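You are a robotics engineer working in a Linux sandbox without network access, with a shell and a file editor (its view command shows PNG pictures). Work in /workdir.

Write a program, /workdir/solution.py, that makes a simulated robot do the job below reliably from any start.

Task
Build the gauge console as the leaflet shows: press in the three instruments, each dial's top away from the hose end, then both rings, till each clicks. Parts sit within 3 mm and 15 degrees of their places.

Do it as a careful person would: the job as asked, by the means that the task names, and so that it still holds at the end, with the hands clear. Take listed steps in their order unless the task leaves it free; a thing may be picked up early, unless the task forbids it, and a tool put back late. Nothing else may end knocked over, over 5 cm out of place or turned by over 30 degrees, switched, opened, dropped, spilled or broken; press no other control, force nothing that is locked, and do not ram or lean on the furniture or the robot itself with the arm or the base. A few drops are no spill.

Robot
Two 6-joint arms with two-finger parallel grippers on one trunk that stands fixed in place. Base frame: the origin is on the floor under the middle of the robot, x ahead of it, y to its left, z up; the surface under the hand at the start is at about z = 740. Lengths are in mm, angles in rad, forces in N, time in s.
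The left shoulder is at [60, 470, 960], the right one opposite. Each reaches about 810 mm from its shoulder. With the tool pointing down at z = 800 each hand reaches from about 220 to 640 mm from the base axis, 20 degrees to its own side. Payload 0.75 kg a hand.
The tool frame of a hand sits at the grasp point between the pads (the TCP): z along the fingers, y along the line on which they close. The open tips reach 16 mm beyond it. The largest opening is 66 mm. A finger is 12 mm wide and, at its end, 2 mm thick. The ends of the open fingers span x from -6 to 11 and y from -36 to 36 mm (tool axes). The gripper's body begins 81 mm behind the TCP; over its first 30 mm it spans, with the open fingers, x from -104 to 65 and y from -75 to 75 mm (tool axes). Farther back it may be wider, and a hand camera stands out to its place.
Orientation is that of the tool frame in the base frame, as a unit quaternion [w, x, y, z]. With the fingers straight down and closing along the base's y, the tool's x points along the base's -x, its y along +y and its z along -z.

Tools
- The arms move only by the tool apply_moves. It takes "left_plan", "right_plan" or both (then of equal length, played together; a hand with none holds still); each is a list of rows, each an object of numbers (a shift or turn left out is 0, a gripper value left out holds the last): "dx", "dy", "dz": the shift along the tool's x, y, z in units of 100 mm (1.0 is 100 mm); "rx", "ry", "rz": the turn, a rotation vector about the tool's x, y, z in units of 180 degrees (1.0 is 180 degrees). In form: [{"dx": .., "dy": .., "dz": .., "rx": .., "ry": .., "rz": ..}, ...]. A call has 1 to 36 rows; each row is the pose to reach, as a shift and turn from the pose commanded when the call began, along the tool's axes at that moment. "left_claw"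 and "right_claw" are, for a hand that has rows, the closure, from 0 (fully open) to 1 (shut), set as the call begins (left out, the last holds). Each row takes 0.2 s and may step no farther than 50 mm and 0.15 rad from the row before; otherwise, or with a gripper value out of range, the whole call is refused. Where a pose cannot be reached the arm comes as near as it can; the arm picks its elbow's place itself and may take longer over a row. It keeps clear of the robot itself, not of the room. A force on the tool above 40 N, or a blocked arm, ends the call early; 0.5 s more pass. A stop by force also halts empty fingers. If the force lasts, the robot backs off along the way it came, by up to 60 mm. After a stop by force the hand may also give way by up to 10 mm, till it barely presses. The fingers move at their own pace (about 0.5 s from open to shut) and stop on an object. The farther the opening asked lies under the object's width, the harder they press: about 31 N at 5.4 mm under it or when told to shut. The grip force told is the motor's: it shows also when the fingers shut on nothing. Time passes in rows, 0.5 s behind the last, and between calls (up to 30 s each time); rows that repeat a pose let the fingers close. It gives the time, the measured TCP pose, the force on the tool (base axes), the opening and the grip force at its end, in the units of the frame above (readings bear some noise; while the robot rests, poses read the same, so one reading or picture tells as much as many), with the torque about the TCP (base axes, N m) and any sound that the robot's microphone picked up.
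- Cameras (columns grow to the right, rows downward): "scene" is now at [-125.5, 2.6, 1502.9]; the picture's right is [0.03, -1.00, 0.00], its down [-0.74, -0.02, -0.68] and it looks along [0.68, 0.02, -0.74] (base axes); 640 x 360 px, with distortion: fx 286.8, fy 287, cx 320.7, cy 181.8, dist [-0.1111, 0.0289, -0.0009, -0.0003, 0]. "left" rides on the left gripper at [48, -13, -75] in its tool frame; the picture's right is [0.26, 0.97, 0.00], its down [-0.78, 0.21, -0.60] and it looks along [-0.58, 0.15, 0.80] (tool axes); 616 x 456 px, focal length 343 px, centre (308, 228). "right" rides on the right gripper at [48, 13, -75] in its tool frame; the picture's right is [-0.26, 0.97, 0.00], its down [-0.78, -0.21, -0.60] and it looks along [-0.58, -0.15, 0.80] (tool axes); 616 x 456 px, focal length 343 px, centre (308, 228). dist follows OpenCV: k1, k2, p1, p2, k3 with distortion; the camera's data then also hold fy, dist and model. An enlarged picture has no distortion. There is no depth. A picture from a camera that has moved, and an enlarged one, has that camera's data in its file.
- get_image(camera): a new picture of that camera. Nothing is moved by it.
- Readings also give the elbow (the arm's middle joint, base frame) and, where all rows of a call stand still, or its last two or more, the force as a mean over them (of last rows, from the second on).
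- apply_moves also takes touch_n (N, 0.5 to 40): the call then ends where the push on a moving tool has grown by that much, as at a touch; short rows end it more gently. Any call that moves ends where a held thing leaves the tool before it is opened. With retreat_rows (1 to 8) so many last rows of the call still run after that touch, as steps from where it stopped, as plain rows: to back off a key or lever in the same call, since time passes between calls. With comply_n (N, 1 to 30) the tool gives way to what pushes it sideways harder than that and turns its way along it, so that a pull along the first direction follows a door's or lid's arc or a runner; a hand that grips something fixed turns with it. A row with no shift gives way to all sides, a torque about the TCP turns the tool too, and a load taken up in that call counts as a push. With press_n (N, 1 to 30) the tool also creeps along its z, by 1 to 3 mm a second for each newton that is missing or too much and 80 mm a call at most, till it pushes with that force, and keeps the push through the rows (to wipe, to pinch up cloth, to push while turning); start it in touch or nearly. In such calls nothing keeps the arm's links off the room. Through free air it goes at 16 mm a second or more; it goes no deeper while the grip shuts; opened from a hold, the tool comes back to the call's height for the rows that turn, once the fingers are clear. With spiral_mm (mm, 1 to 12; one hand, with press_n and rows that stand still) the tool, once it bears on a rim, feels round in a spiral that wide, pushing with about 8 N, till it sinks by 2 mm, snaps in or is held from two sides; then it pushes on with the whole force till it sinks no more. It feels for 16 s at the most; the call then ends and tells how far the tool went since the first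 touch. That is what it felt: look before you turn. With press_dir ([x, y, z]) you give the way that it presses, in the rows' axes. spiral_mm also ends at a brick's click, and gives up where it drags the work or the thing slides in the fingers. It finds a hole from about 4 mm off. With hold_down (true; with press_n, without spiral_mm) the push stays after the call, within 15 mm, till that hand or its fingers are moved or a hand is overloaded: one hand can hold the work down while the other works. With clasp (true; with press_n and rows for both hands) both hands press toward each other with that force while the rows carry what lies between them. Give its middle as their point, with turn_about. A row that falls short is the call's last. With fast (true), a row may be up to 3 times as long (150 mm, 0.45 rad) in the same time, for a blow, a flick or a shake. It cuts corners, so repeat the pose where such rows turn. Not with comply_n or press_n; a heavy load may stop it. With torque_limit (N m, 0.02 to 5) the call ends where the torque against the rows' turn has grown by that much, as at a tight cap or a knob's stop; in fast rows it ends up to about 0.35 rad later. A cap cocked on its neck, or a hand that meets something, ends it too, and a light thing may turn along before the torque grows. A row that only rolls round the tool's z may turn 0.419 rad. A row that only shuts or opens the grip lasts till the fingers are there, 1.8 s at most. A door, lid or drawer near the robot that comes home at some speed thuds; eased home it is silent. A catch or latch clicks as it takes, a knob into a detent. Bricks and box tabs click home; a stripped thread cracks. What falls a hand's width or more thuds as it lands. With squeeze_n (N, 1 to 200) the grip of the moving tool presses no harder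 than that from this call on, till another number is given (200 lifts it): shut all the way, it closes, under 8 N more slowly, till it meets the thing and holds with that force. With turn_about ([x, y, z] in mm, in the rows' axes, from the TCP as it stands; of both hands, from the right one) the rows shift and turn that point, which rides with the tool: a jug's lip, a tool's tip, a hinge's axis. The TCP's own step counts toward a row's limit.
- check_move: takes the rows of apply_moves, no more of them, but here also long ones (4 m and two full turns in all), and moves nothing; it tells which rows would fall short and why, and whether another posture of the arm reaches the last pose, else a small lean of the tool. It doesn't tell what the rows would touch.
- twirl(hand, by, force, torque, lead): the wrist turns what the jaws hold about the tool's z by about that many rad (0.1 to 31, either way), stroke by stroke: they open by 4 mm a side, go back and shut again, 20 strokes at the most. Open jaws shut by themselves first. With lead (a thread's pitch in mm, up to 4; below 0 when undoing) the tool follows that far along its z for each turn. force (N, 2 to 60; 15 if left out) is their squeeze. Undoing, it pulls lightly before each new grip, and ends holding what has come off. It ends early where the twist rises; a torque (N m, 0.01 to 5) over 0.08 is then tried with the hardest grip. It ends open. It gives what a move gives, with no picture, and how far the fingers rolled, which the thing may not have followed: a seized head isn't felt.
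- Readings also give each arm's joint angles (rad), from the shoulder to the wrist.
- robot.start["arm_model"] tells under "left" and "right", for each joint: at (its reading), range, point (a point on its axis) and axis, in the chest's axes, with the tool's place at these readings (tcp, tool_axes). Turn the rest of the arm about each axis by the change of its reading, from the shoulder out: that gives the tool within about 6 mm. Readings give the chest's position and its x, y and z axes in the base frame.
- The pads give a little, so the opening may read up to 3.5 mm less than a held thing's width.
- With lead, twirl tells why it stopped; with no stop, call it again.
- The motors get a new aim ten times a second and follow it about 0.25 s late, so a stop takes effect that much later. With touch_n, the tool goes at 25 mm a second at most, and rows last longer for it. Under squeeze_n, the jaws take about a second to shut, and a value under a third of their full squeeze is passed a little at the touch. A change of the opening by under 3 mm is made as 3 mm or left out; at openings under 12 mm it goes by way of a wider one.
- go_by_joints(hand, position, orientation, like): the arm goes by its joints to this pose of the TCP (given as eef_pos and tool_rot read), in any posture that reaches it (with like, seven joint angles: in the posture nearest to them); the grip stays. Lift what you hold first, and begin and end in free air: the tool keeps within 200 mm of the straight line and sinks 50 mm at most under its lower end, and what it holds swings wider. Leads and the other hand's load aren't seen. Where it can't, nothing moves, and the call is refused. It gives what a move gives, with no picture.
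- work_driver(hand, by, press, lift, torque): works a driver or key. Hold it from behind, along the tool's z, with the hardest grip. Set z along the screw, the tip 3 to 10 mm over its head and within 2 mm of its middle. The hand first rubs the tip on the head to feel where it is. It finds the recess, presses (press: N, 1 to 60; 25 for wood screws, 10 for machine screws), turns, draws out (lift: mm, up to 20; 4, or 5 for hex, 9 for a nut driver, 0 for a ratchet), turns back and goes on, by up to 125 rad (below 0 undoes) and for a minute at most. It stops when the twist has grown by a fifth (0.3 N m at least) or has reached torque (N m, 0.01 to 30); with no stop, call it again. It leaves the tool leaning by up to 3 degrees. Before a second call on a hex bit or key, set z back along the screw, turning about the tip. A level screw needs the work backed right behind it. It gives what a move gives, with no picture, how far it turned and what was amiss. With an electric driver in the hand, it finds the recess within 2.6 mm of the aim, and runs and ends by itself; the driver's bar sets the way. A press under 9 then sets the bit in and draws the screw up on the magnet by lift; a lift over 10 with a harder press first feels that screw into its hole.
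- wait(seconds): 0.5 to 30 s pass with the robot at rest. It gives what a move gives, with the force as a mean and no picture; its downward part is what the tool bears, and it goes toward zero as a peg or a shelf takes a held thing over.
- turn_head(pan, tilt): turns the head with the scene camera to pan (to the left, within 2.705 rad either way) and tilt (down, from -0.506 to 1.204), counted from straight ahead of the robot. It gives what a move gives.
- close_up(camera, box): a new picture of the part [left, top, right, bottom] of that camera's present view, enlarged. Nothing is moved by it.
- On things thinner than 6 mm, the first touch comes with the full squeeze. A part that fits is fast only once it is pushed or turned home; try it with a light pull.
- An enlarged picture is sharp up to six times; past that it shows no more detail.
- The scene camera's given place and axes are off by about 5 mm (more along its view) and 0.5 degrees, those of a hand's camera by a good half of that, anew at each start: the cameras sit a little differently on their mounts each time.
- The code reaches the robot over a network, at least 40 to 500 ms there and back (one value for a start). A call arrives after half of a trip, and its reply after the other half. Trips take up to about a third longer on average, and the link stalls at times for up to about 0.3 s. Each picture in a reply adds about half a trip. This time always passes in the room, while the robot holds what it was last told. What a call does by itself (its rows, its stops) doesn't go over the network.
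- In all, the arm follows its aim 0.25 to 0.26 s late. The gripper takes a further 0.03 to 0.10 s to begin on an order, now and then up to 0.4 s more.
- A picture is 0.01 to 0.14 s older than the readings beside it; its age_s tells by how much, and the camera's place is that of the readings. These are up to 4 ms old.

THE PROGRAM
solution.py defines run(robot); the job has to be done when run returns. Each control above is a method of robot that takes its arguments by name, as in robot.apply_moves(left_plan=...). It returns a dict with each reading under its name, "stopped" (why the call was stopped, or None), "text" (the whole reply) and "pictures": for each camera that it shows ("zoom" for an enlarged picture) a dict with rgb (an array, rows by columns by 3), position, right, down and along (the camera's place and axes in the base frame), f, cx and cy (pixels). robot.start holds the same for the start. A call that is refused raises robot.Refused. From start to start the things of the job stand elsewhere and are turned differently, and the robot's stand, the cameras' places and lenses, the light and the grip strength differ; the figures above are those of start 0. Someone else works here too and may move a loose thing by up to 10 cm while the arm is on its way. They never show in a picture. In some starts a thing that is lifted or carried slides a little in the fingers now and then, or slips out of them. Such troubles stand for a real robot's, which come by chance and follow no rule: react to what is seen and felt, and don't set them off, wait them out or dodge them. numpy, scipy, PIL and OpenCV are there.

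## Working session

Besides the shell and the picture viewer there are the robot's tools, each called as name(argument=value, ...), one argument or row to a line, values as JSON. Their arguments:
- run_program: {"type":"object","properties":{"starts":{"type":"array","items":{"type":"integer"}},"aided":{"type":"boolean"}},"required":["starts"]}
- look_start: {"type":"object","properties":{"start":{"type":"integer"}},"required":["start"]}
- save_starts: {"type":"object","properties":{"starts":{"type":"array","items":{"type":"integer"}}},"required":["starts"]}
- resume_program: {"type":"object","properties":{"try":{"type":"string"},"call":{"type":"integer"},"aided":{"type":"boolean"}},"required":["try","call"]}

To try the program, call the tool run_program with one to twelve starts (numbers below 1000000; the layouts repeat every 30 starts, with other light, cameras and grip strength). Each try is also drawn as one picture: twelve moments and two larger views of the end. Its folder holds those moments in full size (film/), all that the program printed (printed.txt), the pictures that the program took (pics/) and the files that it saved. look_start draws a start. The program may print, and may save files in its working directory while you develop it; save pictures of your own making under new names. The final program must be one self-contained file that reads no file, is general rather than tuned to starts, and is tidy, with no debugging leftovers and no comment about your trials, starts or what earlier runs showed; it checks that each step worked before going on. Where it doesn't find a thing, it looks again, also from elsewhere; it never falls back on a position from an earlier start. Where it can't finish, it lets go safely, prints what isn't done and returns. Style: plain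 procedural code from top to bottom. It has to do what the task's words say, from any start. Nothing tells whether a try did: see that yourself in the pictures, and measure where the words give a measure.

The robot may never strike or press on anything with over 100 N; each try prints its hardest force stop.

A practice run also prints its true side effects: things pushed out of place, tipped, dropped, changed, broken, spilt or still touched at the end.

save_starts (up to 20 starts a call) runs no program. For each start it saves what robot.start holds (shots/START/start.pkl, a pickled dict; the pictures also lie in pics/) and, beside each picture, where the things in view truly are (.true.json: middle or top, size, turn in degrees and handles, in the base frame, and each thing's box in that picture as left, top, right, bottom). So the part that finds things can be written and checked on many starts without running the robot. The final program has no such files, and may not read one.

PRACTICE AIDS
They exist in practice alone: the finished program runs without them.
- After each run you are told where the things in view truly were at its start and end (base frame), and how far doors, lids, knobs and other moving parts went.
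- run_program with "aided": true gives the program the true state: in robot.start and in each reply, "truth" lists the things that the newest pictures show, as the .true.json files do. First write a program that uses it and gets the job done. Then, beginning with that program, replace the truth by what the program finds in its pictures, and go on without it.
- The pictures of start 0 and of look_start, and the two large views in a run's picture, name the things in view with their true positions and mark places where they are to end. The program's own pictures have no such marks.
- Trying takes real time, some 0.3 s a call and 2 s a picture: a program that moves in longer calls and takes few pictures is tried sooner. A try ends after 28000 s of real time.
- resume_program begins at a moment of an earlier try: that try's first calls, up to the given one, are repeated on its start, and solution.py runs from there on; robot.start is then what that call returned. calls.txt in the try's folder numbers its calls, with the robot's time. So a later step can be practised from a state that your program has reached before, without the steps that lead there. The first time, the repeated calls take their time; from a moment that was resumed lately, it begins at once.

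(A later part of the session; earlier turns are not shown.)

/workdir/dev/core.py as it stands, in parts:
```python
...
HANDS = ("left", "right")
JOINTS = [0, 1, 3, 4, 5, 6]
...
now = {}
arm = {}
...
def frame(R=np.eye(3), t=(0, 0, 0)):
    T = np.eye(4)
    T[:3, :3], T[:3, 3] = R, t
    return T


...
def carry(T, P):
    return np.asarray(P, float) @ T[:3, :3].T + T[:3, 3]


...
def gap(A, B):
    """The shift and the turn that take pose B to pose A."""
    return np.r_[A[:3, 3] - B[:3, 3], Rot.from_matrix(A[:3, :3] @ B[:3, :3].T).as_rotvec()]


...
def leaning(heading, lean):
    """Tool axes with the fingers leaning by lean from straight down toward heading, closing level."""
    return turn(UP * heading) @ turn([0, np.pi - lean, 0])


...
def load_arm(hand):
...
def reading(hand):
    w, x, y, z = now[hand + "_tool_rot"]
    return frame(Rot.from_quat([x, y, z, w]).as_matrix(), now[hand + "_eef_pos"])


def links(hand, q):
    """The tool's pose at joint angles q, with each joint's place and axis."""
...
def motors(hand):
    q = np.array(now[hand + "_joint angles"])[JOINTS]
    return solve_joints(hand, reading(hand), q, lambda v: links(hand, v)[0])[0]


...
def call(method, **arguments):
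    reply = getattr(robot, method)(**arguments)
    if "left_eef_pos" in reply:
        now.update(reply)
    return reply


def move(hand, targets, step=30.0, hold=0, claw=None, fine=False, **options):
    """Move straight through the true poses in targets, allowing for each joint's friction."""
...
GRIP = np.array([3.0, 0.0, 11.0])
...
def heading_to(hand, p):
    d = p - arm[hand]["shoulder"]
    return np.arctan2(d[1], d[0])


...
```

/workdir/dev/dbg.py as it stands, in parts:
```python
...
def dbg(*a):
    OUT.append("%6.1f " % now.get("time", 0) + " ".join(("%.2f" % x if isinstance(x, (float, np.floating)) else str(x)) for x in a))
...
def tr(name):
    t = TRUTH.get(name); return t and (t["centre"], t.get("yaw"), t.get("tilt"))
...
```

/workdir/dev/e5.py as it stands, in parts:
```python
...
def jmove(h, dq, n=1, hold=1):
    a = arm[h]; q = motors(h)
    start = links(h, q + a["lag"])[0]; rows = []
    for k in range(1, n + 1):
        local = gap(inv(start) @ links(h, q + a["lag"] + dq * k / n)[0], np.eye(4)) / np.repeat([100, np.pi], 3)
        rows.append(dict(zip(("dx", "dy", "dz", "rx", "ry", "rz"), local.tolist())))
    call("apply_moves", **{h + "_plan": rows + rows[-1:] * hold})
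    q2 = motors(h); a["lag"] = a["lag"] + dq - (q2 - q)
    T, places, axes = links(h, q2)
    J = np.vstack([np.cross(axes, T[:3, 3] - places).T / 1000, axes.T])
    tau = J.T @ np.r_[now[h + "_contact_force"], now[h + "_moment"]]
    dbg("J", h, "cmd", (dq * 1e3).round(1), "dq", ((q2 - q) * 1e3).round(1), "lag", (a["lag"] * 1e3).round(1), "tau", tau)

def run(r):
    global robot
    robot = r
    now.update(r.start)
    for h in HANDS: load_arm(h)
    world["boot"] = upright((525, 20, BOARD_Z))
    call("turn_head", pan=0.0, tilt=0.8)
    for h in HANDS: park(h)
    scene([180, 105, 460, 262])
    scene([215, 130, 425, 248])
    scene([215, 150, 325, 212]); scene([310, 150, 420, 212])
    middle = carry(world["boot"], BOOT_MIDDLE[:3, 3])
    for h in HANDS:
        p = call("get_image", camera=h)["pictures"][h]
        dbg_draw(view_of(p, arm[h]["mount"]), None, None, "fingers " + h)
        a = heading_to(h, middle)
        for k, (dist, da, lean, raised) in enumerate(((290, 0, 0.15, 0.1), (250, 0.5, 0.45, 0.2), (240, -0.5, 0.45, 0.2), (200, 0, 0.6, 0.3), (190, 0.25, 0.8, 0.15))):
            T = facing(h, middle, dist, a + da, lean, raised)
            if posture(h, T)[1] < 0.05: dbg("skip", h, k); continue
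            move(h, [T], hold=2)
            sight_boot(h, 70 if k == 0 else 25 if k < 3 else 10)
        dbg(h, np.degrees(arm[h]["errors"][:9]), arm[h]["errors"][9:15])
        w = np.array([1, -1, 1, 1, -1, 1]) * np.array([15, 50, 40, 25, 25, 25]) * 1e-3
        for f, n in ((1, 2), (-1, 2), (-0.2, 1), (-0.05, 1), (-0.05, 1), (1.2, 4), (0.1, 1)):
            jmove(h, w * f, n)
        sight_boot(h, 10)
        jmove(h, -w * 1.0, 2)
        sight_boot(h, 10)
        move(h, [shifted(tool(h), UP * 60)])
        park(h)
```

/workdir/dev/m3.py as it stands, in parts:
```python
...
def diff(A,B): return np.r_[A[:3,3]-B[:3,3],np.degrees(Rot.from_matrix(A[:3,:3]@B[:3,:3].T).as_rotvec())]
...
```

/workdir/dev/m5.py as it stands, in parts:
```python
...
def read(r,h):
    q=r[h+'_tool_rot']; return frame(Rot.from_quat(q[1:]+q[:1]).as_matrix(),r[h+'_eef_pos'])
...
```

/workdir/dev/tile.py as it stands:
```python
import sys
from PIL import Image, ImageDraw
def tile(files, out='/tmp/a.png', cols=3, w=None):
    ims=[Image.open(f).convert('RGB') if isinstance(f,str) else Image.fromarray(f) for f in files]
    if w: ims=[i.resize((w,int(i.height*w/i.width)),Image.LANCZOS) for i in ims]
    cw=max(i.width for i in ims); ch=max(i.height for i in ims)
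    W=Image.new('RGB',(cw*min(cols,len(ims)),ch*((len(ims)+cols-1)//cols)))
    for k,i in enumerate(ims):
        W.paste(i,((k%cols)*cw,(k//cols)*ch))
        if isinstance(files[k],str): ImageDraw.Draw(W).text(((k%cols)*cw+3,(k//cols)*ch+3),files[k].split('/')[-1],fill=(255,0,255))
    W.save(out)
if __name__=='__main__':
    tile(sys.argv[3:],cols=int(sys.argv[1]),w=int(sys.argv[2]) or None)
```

```bash
cd /workdir/dev; grep -h "^ *[0-9.]* J" ../runs/009_start2/dbg.txt | cut -c8-230 | tr -s ' '; python3 - <<'E'
import re,glob,numpy as np
np.set_printoptions(precision=1,suppress=True,linewidth=200)
for s in range(2,12):
    L=open(f'/workdir/runs/009_start{s}/dbg.txt').read().split('\n')
    for h in ('left','right'):
        J=[[np.array(x.split(),float) for x in re.findall(r'\[([^\]]*)\]',l)] for l in L if ' J '+h in l]
        play=np.abs(J[1][2]-J[0][2])/2; play2=np.abs(J[6][2]-J[4][2])/2
        K=(J[1][3]-J[0][3])/(J[1][2]-J[0][2])*1e3
        sg=[l for l in L if 'sight '+h in l]
        print(s,h[0],'play',play,play2,'K',K.round(),'worst',[l.split()[-1] for l in sg][2:], 'skip' if any('skip '+h in l for l in L) else '')
E
```

```text
J left cmd [ 15. -50. 40. 25. -25. 25.] dq [ 13.7 -15.2 37.8 6.2 -19.2 46.6] lag [ 0.6 -29.1 15.2 -7. -9.1 8.7] tau [ 0.01 0.87 -0.39 -0.07 -0.17 -0.03]
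J left cmd [-15. 50. -40. -25. 25. -25.] dq [-11.2 19.8 -25.3 -14.3 16.2 -37.4] lag [ -3.2 1.1 0.5 -17.6 -0.4 21.1] tau [-0.11 -0.51 0.28 0. 0.14 -0.02]
J left cmd [-3. 10. -8. -5. 5. -5.] dq [ -5.3 6.8 -4.5 -35.6 2.6 27.3] lag [ -0.9 4.3 -2.9 13. 2.1 -11.2] tau [-0.27 -0.77 -0.18 -0.03 0.12 -0.01]
J left cmd [-0.8 2.5 -2. -1.3 1.3 -1.3] dq [-0.1 1.8 -0.2 -9.6 1.2 6.9] lag [ -1.6 5. -4.7 21.3 2.1 -19.4] tau [ 0.32 -0.8 -0.19 0.03 -0.08 0.04]
J left cmd [-0.8 2.5 -2. -1.3 1.3 -1.3] dq [-0.2 0.4 -0.4 -0.1 -0.1 -0. ] lag [ -2.1 7.2 -6.3 20.2 3.5 -20.6] tau [ 0.15 -0.86 -0.13 0.03 0. 0.05]
J left cmd [ 18. -60. 48. 30. -30. 30.] dq [ 9.8 -28.4 29.5 66. -21.6 -11.3] lag [ 6.1 -24.4 12.2 -15.8 -4.8 20.7] tau [-0.23 1.82 0.42 0.01 -0.01 -0.02]
J left cmd [ 1.5 -5. 4. 2.5 -2.5 2.5] dq [ 4.1 -2.3 2.5 5.6 3.1 -0.4] lag [ 3.5 -27.1 13.7 -18.9 -10.4 23.7] tau [ 0.15 1.19 -0.25 0.01 -0.26 0.03]
J left cmd [-15. 50. -40. -25. 25. -25.] dq [-13.8 17.2 -28. -16. 15.1 -32.5] lag [ 2.3 5.7 1.6 -27.9 -0.5 31.1] tau [-0.69 -0.27 0.62 0.02 0.36 -0.03]
J right cmd [ 15. -50. 40. 25. -25. 25.] dq [ 16.5 -21. 43. 27.2 -26.6 19.1] lag [ 3.6 -31.4 18.5 42.3 -11.7 -43.5] tau [-0.04 0.92 -0.33 0.02 -0.13 -0.01]
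J right cmd [-15. 50. -40. -25. 25. -25.] dq [-17.4 20.6 -29.4 -6.4 24.1 -44.3] lag [ 6. -2.1 7.9 23.7 -10.8 -24.1] tau [-0.36 -0.39 0.44 -0.03 0.09 0.02]
J right cmd [-3. 10. -8. -5. 5. -5.] dq [ 0.3 9.3 -7.3 -6.8 1.2 -4.6] lag [ 2.7 -1.3 7.2 25.5 -7. -24.5] tau [ 0.23 -0.23 0.56 -0.06 0.18 -0.01]
J right cmd [-0.8 2.5 -2. -1.3 1.3 -1.3] dq [ 0.2 3. -0.7 7.2 -1.1 -7.3] lag [ 1.8 -1.9 5.9 17.1 -4.6 -18.4] tau [ 0.56 -1.23 -0. 0.02 0.26 -0. ]
J right cmd [-0.8 2.5 -2. -1.3 1.3 -1.3] dq [ 0.5 0.5 -0.5 -5.3 -1.1 3.2] lag [ 0.5 0.1 4.4 21.1 -2.2 -22.9] tau [-0.18 -0.24 0.42 -0. 0.11 0.03]
J right cmd [ 18. -60. 48. 30. -30. 30.] dq [ 18.3 -33. 42.8 14. -30.2 46.9] lag [ 0.2 -26.9 9.6 37.1 -2. -39.8] tau [-0.53 0.87 0.02 -0.02 -0.28 0. ]
J right cmd [ 1.5 -5. 4. 2.5 -2.5 2.5] dq [-0.4 -4.2 1.3 -2.4 1.3 -0.2] lag [ 2.1 -27.6 12.3 41.9 -5.9 -37.1] tau [-0.18 1.4 0.25 0.01 -0.2 0.03]
J right cmd [-15. 50. -40. -25. 25. -25.] dq [-13.6 21.5 -32. -14.6 24.3 -26.4] lag [ 0.7 0.9 4.3 31.6 -5.1 -35.6] tau [-0.62 -0.11 0.71 -0.07 -0.02 0.02]
2 l play [ 1.9 15.1  7.3  5.3  4.3  6.2] [ 2.8 17.2 10.  19.5  7.  22.1] K [ 32. -46. -46.  -7.  36.   1.] worst ['0.73', '0.79', '0.73', '0.71', '0.70'] 
2 r play [ 1.2 14.6  5.3  9.3  0.4  9.7] [ 0.8 13.9  4.  10.4  1.9  7.1] K [-133.  -45.  -73.    3.  244.    2.] worst ['0.36', '0.44', '0.60', '0.54'] 
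3 l play [ 0.6 17.4  8.5 10.8  3.6  9.6] [ 3.8 15.7  8.6 11.9  1.3 16.1] K [-400.  -58.   -6.   -0.   46.    1.] worst ['0.78', '0.80', '0.66', '0.68', '0.69'] 
3 r play [ 3.9 17.4 10.4  6.4  8.8  4.5] [ 1.5 16.6  7.7  2.5  0.8  1.6] K [ -9. -49. -30.   1.  19.   6.] worst ['0.64', '0.63', '0.61', '0.67'] 
4 l play [ 0.5 16.4  7.7  8.5  3.4  6.7] [ 1.8 16.1  9.   5.8  4.1  7. ] K [1033.  -51.  -48.   -4.   87.    0.] worst ['0.59', '0.57', '0.53', '0.56', '0.55'] 
4 r play [ 3.9 13.9  5.8  0.1  5.8  1.8] [ 2.2 15.2  8.   9.   6.2  3.3] K [ -94.  -79.  -27. -100.   33.    3.] worst ['1.27', '1.35', '1.42'] 
5 l play [ 2.9 14.8  7.9 12.2  4.3 15.6] [ 1.5 15.9  7.1  2.5  1.5  0.8] K [-53. -40. -63.   2.  13.   1.] worst ['1.21', '1.04', '1.01', '0.98', '0.97'] 
5 r play [ 2.5 18.6 11.1 15.7  4.2  9.3] [ 3.2 17.8 10.9 19.1  4.8 15.5] K [-140.  -54.   -4.   -0.   35.    0.] worst ['1.37', '1.39', '1.40', '1.46'] 
6 l play [ 1.8 16.4  9.1  1.6  2.5  4.7] [ 1.9 17.   8.1  2.5  7.1  0.2] K [111. -55. -24.  13.  51.  -0.] worst ['1.73', '1.86', '1.83', '1.84', '1.88'] 
6 r play [ 2.5 17.3  9.4  1.6  4.3  3.8] [ 3.7 15.8  9.3 18.   7.1 13.5] K [-133.  -60.  -30.    3.   47.   -4.] worst ['1.38', '1.43', '1.24'] 
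7 l play [ 2.9 13.6  7.8 13.   1.6 17.6] [ 1.4 15.4  7.5  3.8  2.7  4.8] K [ 28. -88.  -8.   2.  97.  -1.] worst ['2.78', '3.02', '2.93', '2.92', '2.88'] 
7 r play [ 4.1 16.   8.9  6.8  6.   8.3] [ 2.4 16.   6.  23.5  1.9 19.7] K [-76. -50. -43.   7.  38.  -4.] worst ['1.14', '1.24', '1.42', '1.51', '1.56'] 
8 l play [ 2.6 15.5  9.8 14.3  3.2 14.9] [ 1.2 17.2 10.9 13.8  1.7 13.7] K [-29. -36. -50.   4.  11.  -1.] worst ['0.64', '0.74', '0.59', '0.59', '1.04'] 
8 r play [ 2.4 13.5  4.5  7.2  3.1  7.5] [ 3.8 17.9 10.6  1.   5.9  1.2] K [-60. -61. -40.  -1.  43.  -1.] worst ['1.00', '1.01', '1.05', '0.99'] 
9 l play [ 2.3 15.4  8.2  6.8  3.8  5.9] [ 2.8 13.6  5.9  7.8  1.8  6.9] K [202. -58. -43.  -2.  81.  -1.] worst ['1.31', '1.41', '1.36', '1.37', '1.38'] 
9 r play [ 1.6 15.5  9.3 16.6  2.2 18.6] [ 1.7 14.5  4.5 11.1  1.6 13.7] K [-327.  -32.  -72.    2.  144.    1.] worst ['0.62', '0.60', '0.56', '0.58'] 
10 l play [ 2.8 16.7  9.2  2.8  0.3  4.2] [ 1.4 14.2  6.1  3.   3.9  5.8] K [125. -52. -25.  20. 767. -10.] worst ['0.70', '0.76', '0.73', '0.69', '0.68'] 
10 r play [ 2.5 14.9  8.8  9.3  4.   7.6] [ 3.9 17.  10.2  2.8  4.5  1.5] K [-190.  -81.   13.   -3.   42.    0.] worst ['0.56', '0.46', '0.63', '0.51'] 
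11 l play [ 0.4 13.3  4.1  0.1  3.4  0.9] [ 3.  14.3  3.7  5.4  1.5  5. ] K [987. -69. -45. 100.  76. -28.] worst ['0.89', '0.98', '1.00', '1.03', '1.00'] 
11 r play [ 2.5 15.2  6.4  5.4  5.8  5.6] [ 2.1 15.8  6.7  3.9  2.6  2.2] K [-173.  -37.  -78.    4.   54.    1.] worst ['0.40', '0.46', '0.51', '0.53'] 
```

```bash
cd /workdir/dev; cat > /tmp/t.py <<'E'
import pickle,sys,numpy as np
sys.path.insert(0,'/workdir/dev')
import core
from core import *
np.set_printoptions(precision=1,suppress=True,linewidth=200)
d=pickle.load(open('/workdir/runs/009_start2/log.pkl','rb'))
core.arm.update(d['arm'])
prev=None
for i,(m,a,r) in enumerate(d['log']):
    if 'left_eef_pos' not in r: continue
    core.now.update(r)
    qj=np.array(r['left_joint angles'])[JOINTS]; q=motors('left')
    if prev is not None and 14<i<32: print(i,m[:5],list(a)[0][:5],len(list(a.values())[0]) if m=='apply_moves' else '', 'dqj',(qj-prev[0])*1e3,'q-qj',(q-qj)*1e3,'pose-fk',(gap(reading('left'),links('left',qj)[0])*[1,1,1,1e3,1e3,1e3]), qj[4])
    prev=(qj,q)
print(d['log'][20][2]['text'])
E
python3 /tmp/t.py | tr -s ' '
```

```text
16 apply left_ 5 dqj [ 126. 17. 196. -1305. -165. 1569.] q-qj [-0.3 0.4 -0.4 -0.3 -0.5 -0.9] pose-fk [ 0.1 -0. -0.1 0.3 -0.3 -0.8] 0.278
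18 apply left_ 3 dqj [ 14. -15. 36. 10. -20. 41.] q-qj [-0.6 0.2 1.4 -4.1 0.3 4.7] pose-fk [ 0.1 0.6 -0.4 0.4 0.3 1.4] 0.258
19 apply left_ 3 dqj [-12. 20. -24. -17. 16. -32.] q-qj [ 0.2 -0. 0.1 -1.4 0.6 -0.6] pose-fk [-0. -0. 0. 1.4 -1.1 -1.2] 0.274
20 apply left_ 2 dqj [ -4. 7. -4. -42. 4. 32.] q-qj [-1.1 -0.2 -0.5 5. -0.9 -5.4] pose-fk [0.3 0.3 0.1 0. 0.9 0.2] 0.278
21 apply left_ 2 dqj [ 0. 2. -1. -9. 0. 7.] q-qj [-1.2 -0.4 0.3 4.4 0.3 -5.4] pose-fk [ 0.3 0.7 -0. 1.5 0.5 0.6] 0.278
22 apply left_ 2 dqj [-2. 0. 0. 0. 0. 0.] q-qj [ 0.7 -0. -0.1 4.3 0.2 -5.5] pose-fk [-0.4 -0.2 -0.1 1.5 0.5 -1.4] 0.278
23 apply left_ 5 dqj [ 11. -28. 27. 73. -20. -18.] q-qj [-0.5 -0.5 2.4 -2.7 -1.5 1.2] pose-fk [-0.3 0.5 -0.5 1.1 0.7 -1.5] 0.258
24 apply left_ 2 dqj [ 3. -3. 6. 2. 0. 2.] q-qj [ 0.5 0.2 -1.1 0.9 1.6 -1.2] pose-fk [ 0.1 -0.2 0.2 0.7 -1. 0.3] 0.258
26 apply left_ 3 dqj [-14. 17. -28. -17. 16. -30.] q-qj [ 0.7 0.4 -1. 1.9 0.7 -3.7] pose-fk [-0.1 -0.4 0. 1.4 -0.8 -1.6] 0.274
28 apply left_ 3 dqj [ 2. -127. -7. 356. 59. -379.] q-qj [-0.4 -1.2 1.8 -8. -0.5 8.9] pose-fk [ 0.2 0.4 0.4 -1.2 -1.6 1.6] 0.333
29 apply left_ 11 dqj [ -445. -660. 431. 980. 718. -1213.] q-qj [ 1.4 1.4 -1.4 -1. 1.3 0.8] pose-fk [ 0.1 -0.3 -0.1 1.3 0.8 -1. ] 1.051
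31 apply right 13 dqj [ 0. -2. 2. 0. 1. -1.] q-qj [-0.1 1.6 -0.7 1.8 1. -0.9] pose-fk [-0.1 -0.3 -0.4 -0.7 2.4 -0.2] 1.052
time: 31.4
left_eef_pos: [492.1, 55.6, 788.0]
left_tool_rot: [0.377, 0.259, 0.886, -0.069]
left_contact_force: [-0.4, 1.1, 1.6]
left_moment: [-0.02, 0.02, -0.04]
left_gripper_width: 66.0
left_finger_force: 0.1
left_joint angles: [0.855, 0.757, 0.0, 1.581, -1.375, 0.278, 1.545]
left_elbow: [224.0, 282.0, 1137.1]
right_eef_pos: [378.3, -331.7, 956.7]
right_tool_rot: [0.06, -0.204, 0.977, 0.017]
right_contact_force: [1.8, 0.0, 0.7]
right_moment: [-0.02, 0.02, -0.02]
right_gripper_width: 66.0
right_finger_force: 0.1
right_joint angles: [0.403, -0.056, 0.0, 1.995, 0.01, 1.08, -0.012]
right_elbow: [99.1, -453.0, 1262.9]
left joints allow a turn about the tool's z of: [4.538, -1.571]
chest position: [-0.0, 0.0, 960.0]
chest axes: [[1.0, 0.0, 0.0], [0.0, 1.0, 0.0], [0.0, 0.0, 1.0]]
head pan, tilt: [0.0, 0.798]
```

```bash
cd /workdir/dev; cat > /tmp/t.py <<'E'
import pickle,sys,numpy as np
sys.path.insert(0,'/workdir/dev')
from core import *
np.set_printoptions(precision=1,suppress=True,linewidth=200)
for h in ('left','right'):
  A=[]
  for s in range(2,12):
    d=pickle.load(open(f'/workdir/runs/009_start{s}/log.pkl','rb'))
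    L=[(a,r) for m,a,r in d['log'] if m=='apply_moves' and h+'_plan' in a]
    Q=np.array([r[h+'_joint angles'] for a,r in L])[:,JOINTS]
    dq=np.diff(Q[-11:-2],axis=0)*1e3; A.append(dq)
    print(h[0],s,'q',Q[-11,2:5].round(2).tolist(),'j4',dq[:,3].round().astype(int),'j3',dq[:,2].round().astype(int),'j2',dq[:,1].round().astype(int),'j5',dq[:,4].round().astype(int))
  print(np.mean(A,0).T, np.std(A,0).mean(0))
E
python3 /tmp/t.py | tr -s ' '
```

```text
l 2 q [1.57, -1.33, 0.28] j4 [ 10 -17 -42 -9 0 73 2 -17] j3 [ 36 -24 -4 -1 0 27 6 -28] j2 [-15 20 7 2 0 -28 -3 17] j5 [-20 16 4 0 0 -20 0 16]
l 3 q [1.62, -1.33, 0.27] j4 [-11 -2 -10 -5 -9 51 1 -33] j3 [ 44 -23 -12 0 -2 28 9 -24] j2 [-20 16 12 0 2 -26 -7 19] j5 [-23 19 13 0 0 -20 -8 21]
l 4 q [1.56, -1.35, 0.3] j4 [ -8 -4 -21 0 -3 29 4 -21] j3 [ 44 -25 -8 -4 0 35 2 -26] j2 [-23 18 12 2 3 -31 -4 21] j5 [-17 14 9 0 0 -28 3 14]
l 5 q [1.63, -1.39, 0.24] j4 [ 5 -29 3 0 -8 22 5 -17] j3 [ 37 -27 -12 -2 -1 33 3 -21] j2 [-17 21 12 4 0 -27 -7 20] j5 [-15 15 7 2 2 -21 -9 21]
l 6 q [1.6, -1.35, 0.24] j4 [ 28 -39 7 -3 0 21 8 -40] j3 [ 37 -21 -12 -2 -2 33 4 -21] j2 [-16 18 10 2 1 -27 -4 18] j5 [-16 18 7 0 0 -18 0 12]
l 7 q [1.53, -1.32, 0.29] j4 [ 36 -45 0 0 3 44 -9 -50] j3 [ 35 -22 -7 0 -7 33 5 -17] j2 [-21 22 7 2 5 -29 -6 16] j5 [-19 20 0 0 7 -22 -2 10]
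l 8 q [1.62, -1.4, 0.24] j4 [ 29 -43 -9 -16 11 45 21 -30] j3 [ 38 -21 -10 0 -4 28 2 -24] j2 [-19 17 13 1 4 -25 -5 19] j5 [-26 21 4 1 6 -23 -7 19]
l 9 q [1.55, -1.29, 0.27] j4 [ 14 -12 -35 11 -9 9 17 -17] j3 [ 43 -24 -7 -3 -2 38 2 -30] j2 [-25 20 12 3 4 -33 -6 25] j5 [-22 19 9 1 0 -28 -1 15]
l 10 q [1.54, -1.3, 0.29] j4 [ 11 -33 -2 -16 0 28 21 -33] j3 [ 44 -21 -11 -3 0 35 3 -24] j2 [-19 16 12 5 0 -29 -7 19] j5 [-23 23 0 2 1 -20 -6 23]
l 11 q [1.55, -1.28, 0.31] j4 [ 32 -21 10 -2 -21 35 7 -40] j3 [ 41 -33 -15 0 0 40 5 -24] j2 [-22 22 14 0 2 -29 -7 19] j5 [-23 21 12 0 0 -21 -10 19]
[[ 13. -11.6 -2.4 -0.8 -0.7 14.2 1.3 -12.4]
 [-19.7 19. 11.1 2.1 2.1 -28.4 -5.6 19.3]
 [ 39.9 -24.1 -9.8 -1.5 -1.8 33. 4.1 -23.9]
 [ 14.6 -24.5 -9.9 -4. -3.6 35.7 7.7 -29.8]
 [-20.4 18.6 6.5 0.6 1.6 -22.1 -4. 17. ]
 [ 32.4 -21.6 -0.1 1.1 2.7 20.7 -2.7 -17.4]] [ 1.5 2.1 2.9 12.6 3.2 12.7]
r 2 q [1.47, 1.1, 0.28] j4 [ 18 -4 -3 7 -2 14 -14 -3] j3 [ 44 -30 -7 -2 0 44 0 -31] j2 [-23 21 10 4 0 -33 -6 23] j5 [-26 24 0 0 2 -32 0 25]
r 3 q [1.44, 1.01, 0.29] j4 [ 23 -14 -16 6 0 7 24 -2] j3 [ 36 -19 -14 -2 0 28 9 -19] j2 [-18 16 14 2 0 -25 -7 16] j5 [-19 9 14 0 0 -26 -2 15]
r 4 q [1.48, 1.17, 0.24] j4 [ 61 -35 -11 2 9 33 -11 -29] j3 [ 52 -28 -10 -2 -1 36 0 -23] j2 [-22 21 10 4 3 -31 -4 16] j5 [-26 14 5 0 0 -22 0 19]
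r 5 q [1.52, 1.26, 0.21] j4 [ 0 3 -5 0 -5 31 -16 -12] j3 [ 38 -19 -11 -1 -2 31 2 -23] j2 [-19 14 12 2 2 -27 -5 19] j5 [-19 19 3 0 0 -22 0 19]
r 6 q [1.47, 1.06, 0.22] j4 [ 58 -23 5 0 4 -7 -7 7] j3 [ 45 -21 -3 -4 -2 26 6 -23] j2 [-18 16 11 1 2 -26 -5 17] j5 [-30 18 3 2 0 -17 -2 17]
r 7 q [1.48, 1.06, 0.23] j4 [ 24 -17 -19 35 0 -6 -3 2] j3 [ 37 -23 -14 0 0 35 4 -21] j2 [-17 21 12 0 0 -26 -6 16] j5 [-14 10 9 0 0 -25 -3 23]
r 8 q [1.52, 1.21, 0.24] j4 [ 9 -47 3 2 9 31 -7 -21] j3 [ 35 -32 -1 -4 -2 30 2 -18] j2 [-21 24 6 5 2 -27 -1 14] j5 [-23 18 5 0 0 -17 -4 16]
r 9 q [1.48, 1.17, 0.26] j4 [ 22 7 -5 0 -16 58 -5 -25] j3 [ 34 -21 -6 -2 -7 40 3 -29] j2 [-14 19 10 0 4 -28 -7 23] j5 [-28 23 0 0 5 -30 0 25]
r 10 q [1.48, 1.11, 0.23] j4 [-4 -5 -7 5 4 22 -5 -9] j3 [ 37 -23 -10 0 0 29 0 -19] j2 [-20 21 9 0 4 -28 -4 18] j5 [-21 18 7 0 0 -25 0 18]
r 11 q [1.46, 1.04, 0.29] j4 [ 23 -11 -15 15 -8 21 0 1] j3 [ 44 -28 -5 0 -5 34 6 -25] j2 [-19 21 8 2 4 -30 -5 17] j5 [-24 17 5 2 4 -26 -4 21]
[[ 11.8 -10.5 -2.3 -0.4 -0.5 13.6 1. -11.8]
 [-19.1 19.4 10.2 2. 2.1 -28.1 -5. 17.9]
 [ 40.2 -24.4 -8.1 -1.7 -1.9 33.3 3.2 -23.1]
 [ 23.4 -14.6 -7.3 7.2 -0.5 20.4 -4.4 -9.1]
 [-23. 17. 5.1 0.4 1.1 -24.2 -1.5 19.8]
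 [ 26.9 -34.2 -2.2 -8.5 -1.5 34.5 7.4 -33.9]] [ 1.8 2.2 3.8 12.8 3.2 12.7]
```

```bash
cd /workdir/dev; python3 - <<'E'
s=open('e5.py').read()
head=s[:s.index('def run(r)')].replace('    dbg("J", h','    0 and dbg("J", h')
open('e6.py','w').write(head+'''def run(r):
    global robot
    robot = r
    now.update(r.start)
    for h in HANDS: load_arm(h)
    h = "left"
    P = np.array([560, 0, 900.])
    move(h, [frame(leaning(heading_to(h, P), 0.9), P)])
    def series(tag, dq, count, n, hold, **kw):
        Q = [np.array(now[h + "_joint angles"])[JOINTS]]; X = [reading(h)]
        for k in range(count):
            if dq is None: call("apply_moves", left_plan=[{}] * (n + hold))
            elif isinstance(dq, str): call("wait", seconds=0.5)
            else: jmove(h, np.array(dq) * 1e-3, n, hold)
            Q.append(np.array(now[h + "_joint angles"])[JOINTS]); X.append(reading(h))
        Q = (np.array(Q[1:]) - Q[0]) * 1e3
        dbg(tag, "q", np.array(now[h + "_joint angles"])[JOINTS])
        for j in range(6): dbg("  j%d" % j, Q[:, j].round().astype(int))
    series("zero", None, 12, 1, 1)
    series("wait", "w", 5, 1, 1)
    series("tiny", [0.05, 0, 0, 0, 0, 0], 16, 1, 1)
    series("waist 1row", [3, 0, 0, 0, 0, 0], 16, 1, 0)
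    series("waist 6row", [3, 0, 0, 0, 0, 0], 16, 6, 0)
    series("waist hold", [3, 0, 0, 0, 0, 0], 16, 1, 6)
    series("all", [-3, 3, 3, 6, 6, 6], 16, 1, 1)
''')
E
cat core.py e6.py dbg.py > ../solution.py
```

```text
(no output)
```

run_program(
  starts=[1],
)

```text
start 1: the program ran to its end; ended at 123 s after 98 calls; force stops 0; side effects: none; picture: runs/010_start1/film.png
truly, at the start (base frame, mm): pressure gauge capsule middle [530.0, 145.0, 765.0], turned -40.0 degrees; depth gauge capsule middle [510.0, -100.0, 763.0], turned -155.0 degrees; compass capsule middle [565.0, -175.0, 765.0], turned -60.0 degrees; gauge guard ring middle [590.0, 225.0, 756.0], turned 90.0 degrees; compass bezel middle [610.0, -95.0, 756.0], turned 90.0 degrees; console boot middle [560.0, 20.0, 760.0], turned -90.0 degrees; console job board middle [565.0, 20.0, 750.0], turned -90.0 degrees
truly, at the end (base frame, mm): pressure gauge capsule middle [530.0, 145.0, 765.0], turned -40.0 degrees; depth gauge capsule middle [510.0, -100.0, 763.0], turned -155.0 degrees; compass capsule middle [565.0, -175.0, 765.0], turned -60.0 degrees; gauge guard ring middle [590.0, 225.0, 756.0], turned 90.0 degrees; compass bezel middle [610.0, -95.0, 756.0], turned 90.0 degrees; console boot middle [560.0, 20.0, 760.0], turned -90.0 degrees; console job board middle [565.0, 20.0, 750.0], turned -90.0 degrees; gauge console leaflet middle [823.0, 3.0, 873.0], turned -89.0 degrees; blue hose plug middle [607.0, -373.0, 747.0], turned -90.0 degrees; blue hose middle [502.0, -405.0, 744.0]; blue hose plug middle [607.0, -437.0, 747.0], turned -90.0 degrees
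```

```bash
cd /workdir/dev; cut -c8- ../runs/010_start1/dbg.txt | tr -s ' '
```

```text
 mv l err [-0.6 1. 4.7 0.1 -0. 0. ] way [-1 1 -1 0 -1 -1] lag [ -3 8 -11 6 -14 -8] F [-2.6, 3.1, 0.1]
zero q [ 0.76 0.76 1.18 -0. 0.3 0.01]
 j0 [0 0 0 0 0 0 0 0 0 0 0 0]
 j1 [1 1 1 3 3 3 3 3 3 3 5 5]
 j2 [-3 -3 -5 -5 -5 -5 -7 -7 -7 -7 -9 -9]
 j3 [7 7 7 7 7 7 7 7 7 7 7 7]
 j4 [-2 -2 -2 -2 -2 -2 -2 -2 -2 -2 -4 -4]
 j5 [-2 -2 -2 -2 -2 -2 -2 -2 -2 -2 -2 -2]
wait q [ 0.76 0.76 1.18 -0. 0.3 0.01]
 j0 [0 0 0 0 0]
 j1 [0 0 0 0 0]
 j2 [0 0 0 0 0]
 j3 [0 0 0 0 0]
 j4 [0 0 0 0 0]
 j5 [0 0 0 0 0]
tiny q [ 0.76 0.76 1.18 -0. 0.3 0.01]
 j0 [0 0 0 0 0 0 0 0 0 0 0 0 0 0 0 0]
 j1 [0 0 2 2 2 2 2 2 2 2 2 2 2 2 3 3]
 j2 [-1 -1 -1 -1 -1 -1 -1 -1 -1 -1 -1 -1 -1 -1 -1 -1]
 j3 [0 0 0 0 0 0 0 0 0 0 0 0 0 0 0 0]
 j4 [0 0 0 0 0 0 0 0 0 0 0 0 0 0 0 0]
 j5 [0 0 0 0 0 0 0 0 0 0 0 0 0 0 0 0]
waist 1row q [ 0.8 0.77 1.17 -0. 0.3 0.01]
 j0 [ 0 1 5 8 12 17 17 21 21 26 28 31 36 36 40 45]
 j1 [0 0 0 0 0 0 0 0 0 2 2 2 2 2 2 2]
 j2 [ 0 0 -2 -2 -2 -2 -2 -2 -2 -4 -6 -6 -6 -6 -6 -6]
 j3 [ 10 8 0 -4 -7 -20 12 3 19 10 3 6 -4 19 13 0]
 j4 [ 0 0 0 0 0 0 -3 -5 2 4 4 4 6 0 0 0]
 j5 [-16 -12 -5 -4 2 16 -16 -5 -23 -12 -5 -14 0 -21 -16 -2]
waist 6row q [ 0.85 0.77 1.17 0.02 0.3 -0.02]
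 j0 [ 2 5 7 11 14 16 21 21 26 30 32 35 37 42 42 45]
 j1 [0 0 2 2 2 2 2 2 2 4 4 4 4 4 4 4]
 j2 [ 0 2 2 0 0 0 0 0 0 0 -1 -1 -1 -1 -1 -1]
 j3 [ 3 -7 12 0 -9 15 0 10 -4 0 -2 17 10 -2 24 22]
 j4 [-5 -7 0 2 2 0 -3 -3 -3 4 7 7 6 6 6 4]
 j5 [ -7 5 -17 -3 9 -14 2 -14 2 -3 0 -17 -10 5 -22 -24]
waist hold q [ 0.9 0.77 1.17 0.01 0.3 -0. ]
 j0 [ 4 9 9 14 18 21 23 25 30 35 35 41 41 46 49 51]
 j1 [0 0 0 0 0 1 1 0 1 1 1 0 1 1 1 1]
 j2 [0 0 0 0 0 0 0 0 0 0 1 3 1 1 0 0]
 j3 [ -7 -22 2 -7 -19 -19 -26 -5 -16 -29 -9 -19 -9 -17 -7 -12]
 j4 [ 0 0 -2 -2 -2 -2 -2 -7 -5 -5 -11 -11 0 0 0 0]
 j5 [ 9 24 2 10 22 17 26 5 16 33 12 24 10 19 10 16]
all q [0.85 0.81 1.21 0.1 0.39 0.09]
 j0 [ 0 0 -5 -9 -14 -14 -16 -21 -23 -24 -28 -31 -35 -37 -42 -44]
 j1 [ 0 0 0 0 6 7 11 16 18 18 21 27 28 32 35 37]
 j2 [ 7 8 10 10 10 15 17 17 21 33 33 33 33 36 42 45]
 j3 [-12 -4 17 23 37 38 31 49 52 59 61 66 77 75 89 96]
 j4 [-4 3 9 12 24 24 33 44 52 49 52 65 70 77 85 85]
 j5 [22 22 17 17 22 26 50 43 48 59 64 76 69 92 89 89]
cpu 0.40
```

```bash
cd /workdir/dev; python3 - <<'E'
import pickle
from tile import tile
ims=[]
for s in range(2,11):
    D=pickle.load(open(f'/workdir/runs/009_start{s}/log.pkl','rb'))['drawn']
    ims.append(D[0]['rgb'])
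tile(ims,cols=3,w=640)
ims=[]
for s in range(2,6):
    D=pickle.load(open(f'/workdir/runs/009_start{s}/log.pkl','rb'))['drawn']
    ims+=[x['rgb'] for x in D if x['label'].startswith('fingers')]
tile(ims,out='/tmp/b.png',cols=4,w=460)
E
```

```text
(no output)
```

View /tmp/a.png

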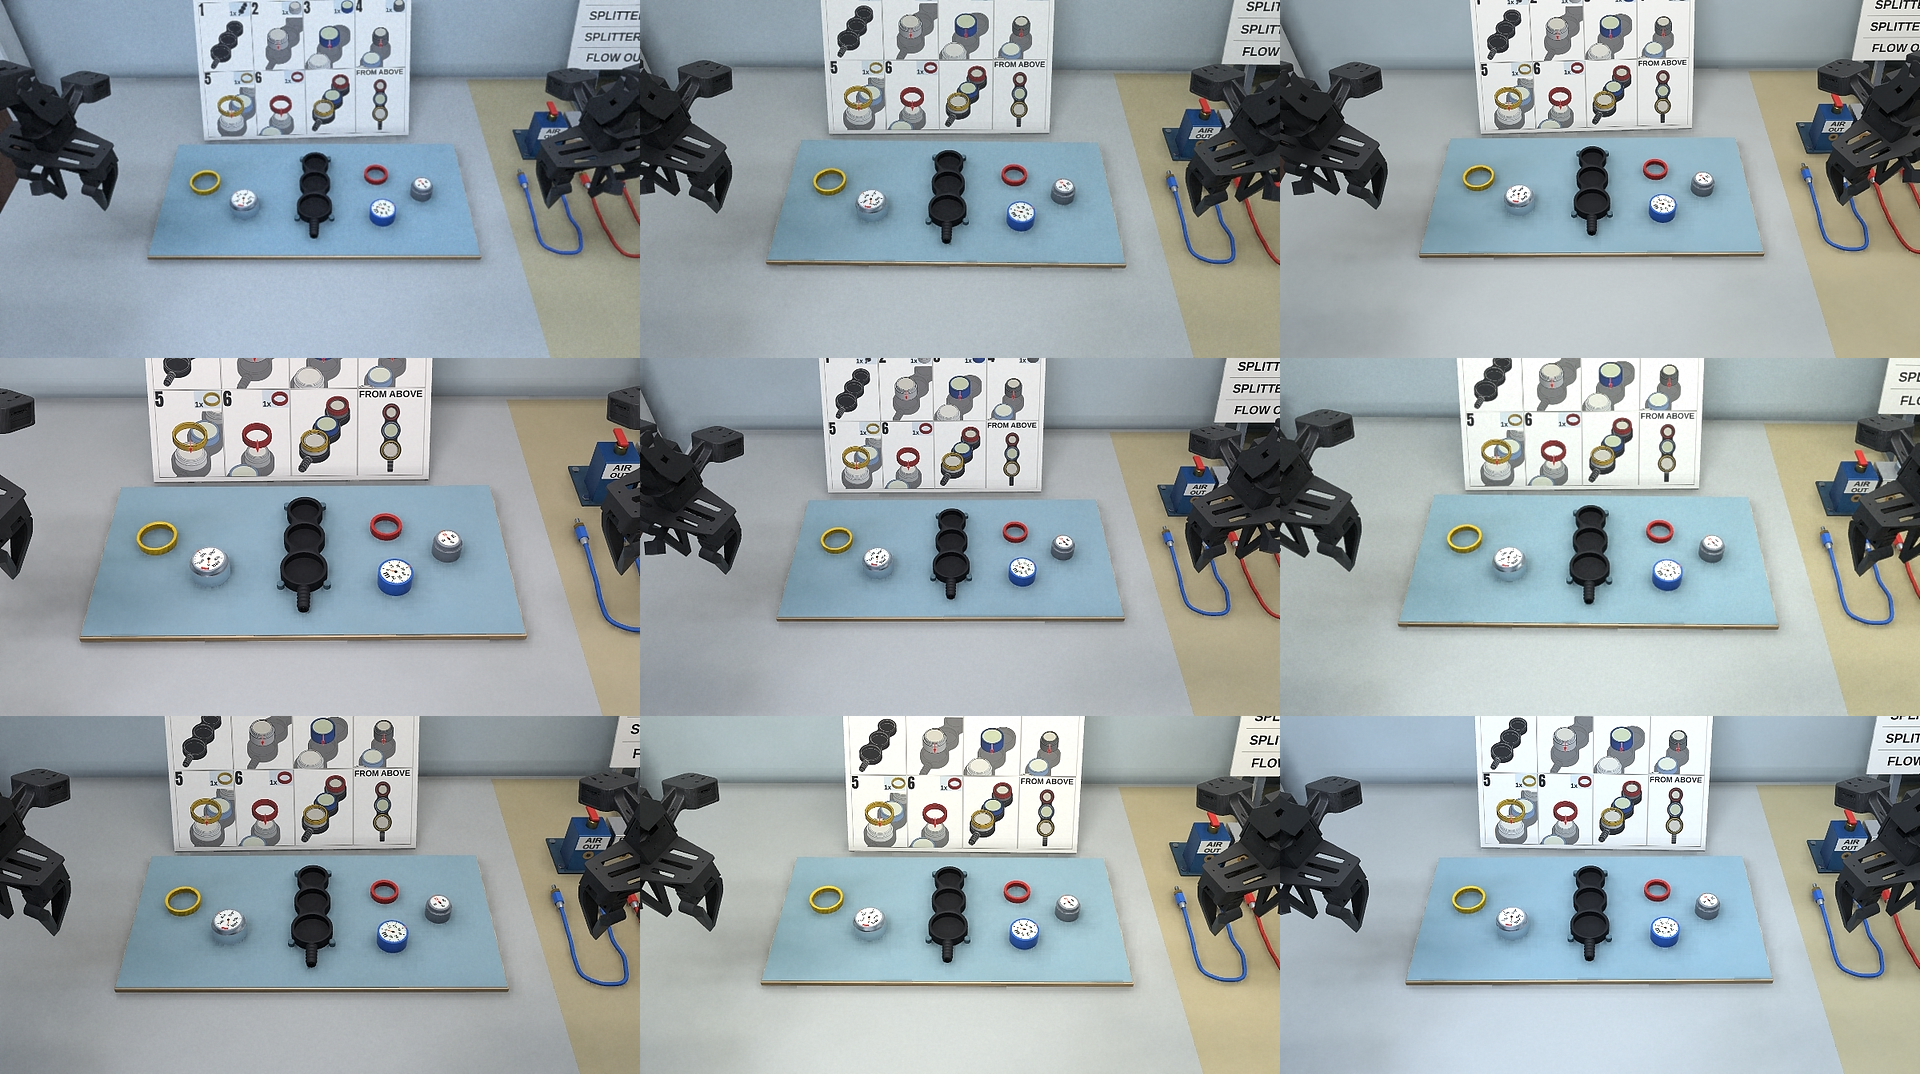

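View /tmp/b.png

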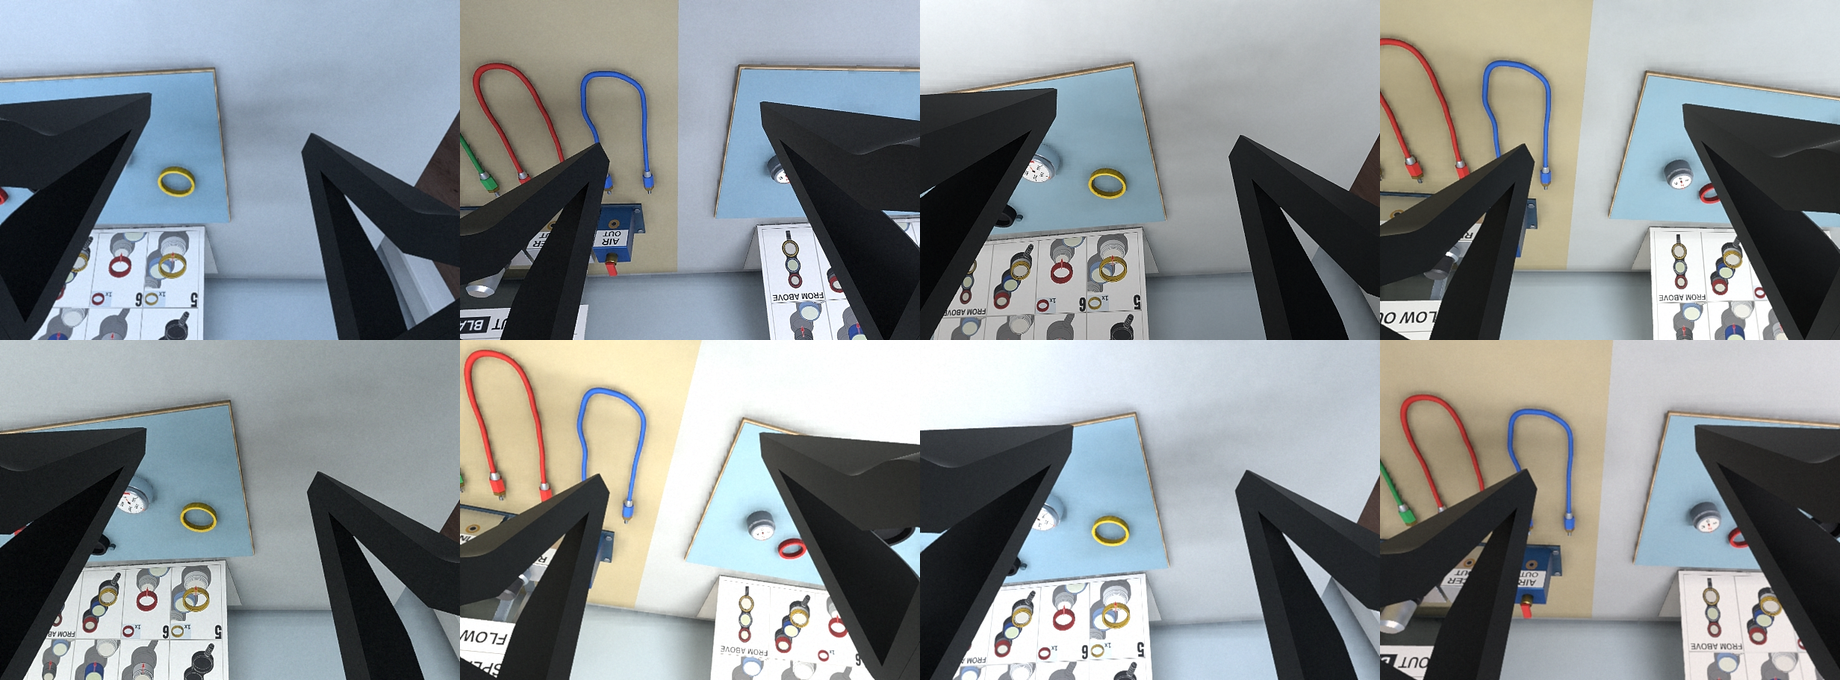

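```bash
cd /workdir/dev; tail -14 ../runs/008_start1/calls.txt | cut -c1-120; python3 - <<'E'
s=open('e5.py').read()
head=s[:s.index('def run(r)')].replace('    dbg("J", h','    0 and dbg("J", h')
open('e7.py','w').write(head+'''def jac(h):
    T, places, axes = links(h, motors(h))
    return np.vstack([np.cross(axes, carry(T, GRIP) - places).T / 1000, axes.T]), np.vstack([np.cross(axes, T[:3, 3] - places).T / 1000, axes.T])
def run(r):
    global robot
    robot = r
    now.update(r.start)
    for h in HANDS:
        if h not in r.start["pictures"]: r.start["pictures"][h] = r.get_image(camera=h)["pictures"][h]
        load_arm(h)
    h = "left"
    K = np.array([43, 130, 115, 10, 37, 10.])
    q0 = motors(h)
    def show(tag):
        J, J0 = jac(h)
        w = np.r_[now[h + "_mean force"] if 0 else now[h + "_contact_force"], now[h + "_moment"]]
        dbg(tag, "w", w, "tau", J0.T @ w, "lag", (arm[h]["lag"] * 1e3).round(), "q", ((motors(h) - q0) * 1e3).round(), tr("pressure gauge"))
    show("start")
    for k in range(9):
        jmove(h, jac(h)[0].T @ np.r_[0, 0, -4, 0, 0, 0] / K, 2, 3)
        call("get_image", camera="right")
        show(k)
        if now[h + "_contact_force"][2] > 31: break
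    for j in range(k + 2):
        jmove(h, -jac(h)[0].T @ np.r_[0, 0, -4, 0, 0, 0] / K, 2, 3)
        if j % 2 == 0: show(-j)
    for j in range(3):
        jmove(h, -jac(h)[0].T @ np.r_[0, 0, -3, 0, 0, 0] / K, 2, 3)
        call("get_image", camera="right")
        show("pull")
''')
E
cat core.py e7.py dbg.py > ../solution.py
```

```text
51 69.5 s close_up
52 71.2 s apply_moves
53 71.2 s close_up
54 71.4 s get_image
55 73.4 s apply_moves
56 73.5 s close_up
57 75.5 s apply_moves
58 75.6 s close_up
59 77.7 s apply_moves
60 77.7 s close_up
61 78.7 s apply_moves
62 78.7 s close_up
63 80.4 s apply_moves
64 80.5 s close_up
```

resume_program(
  try="008_start1",
  call=54,
  aided=true,
)

```text
start 1: the program ran to its end; ended at 98 s after 26 calls; force stops 0; side effects: gc gauge is still touched; picture: runs/011_start1/film.png
truly, at the start (base frame, mm): pressure gauge capsule middle [530.0, 145.0, 765.0], turned -40.0 degrees; depth gauge capsule middle [510.0, -100.0, 763.0], turned -155.0 degrees; compass capsule middle [565.0, -175.0, 765.0], turned -60.0 degrees; gauge guard ring middle [590.0, 225.0, 756.0], turned 90.0 degrees; compass bezel middle [610.0, -95.0, 756.0], turned 90.0 degrees; console boot middle [560.0, 20.0, 760.0], turned -90.0 degrees; console job board middle [565.0, 20.0, 750.0], turned -90.0 degrees
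truly, at the end (base frame, mm): pressure gauge capsule middle [531.0, 12.0, 789.0], turned -94.0 degrees; depth gauge capsule middle [510.0, -100.0, 763.0], turned -155.0 degrees; compass capsule middle [565.0, -175.0, 765.0], turned -60.0 degrees; gauge guard ring middle [590.0, 225.0, 756.0], turned 90.0 degrees; compass bezel middle [610.0, -95.0, 756.0], turned 90.0 degrees; console boot middle [561.0, 18.0, 761.0], turned -89.0 degrees; console job board middle [565.0, 20.0, 750.0], turned -90.0 degrees; gauge console leaflet middle [823.0, 3.0, 873.0], turned -89.0 degrees; blue hose plug middle [607.0, -373.0, 747.0], turned -90.0 degrees; blue hose middle [502.0, -405.0, 744.0]; blue hose plug middle [607.0, -437.0, 747.0], turned -90.0 degrees
```

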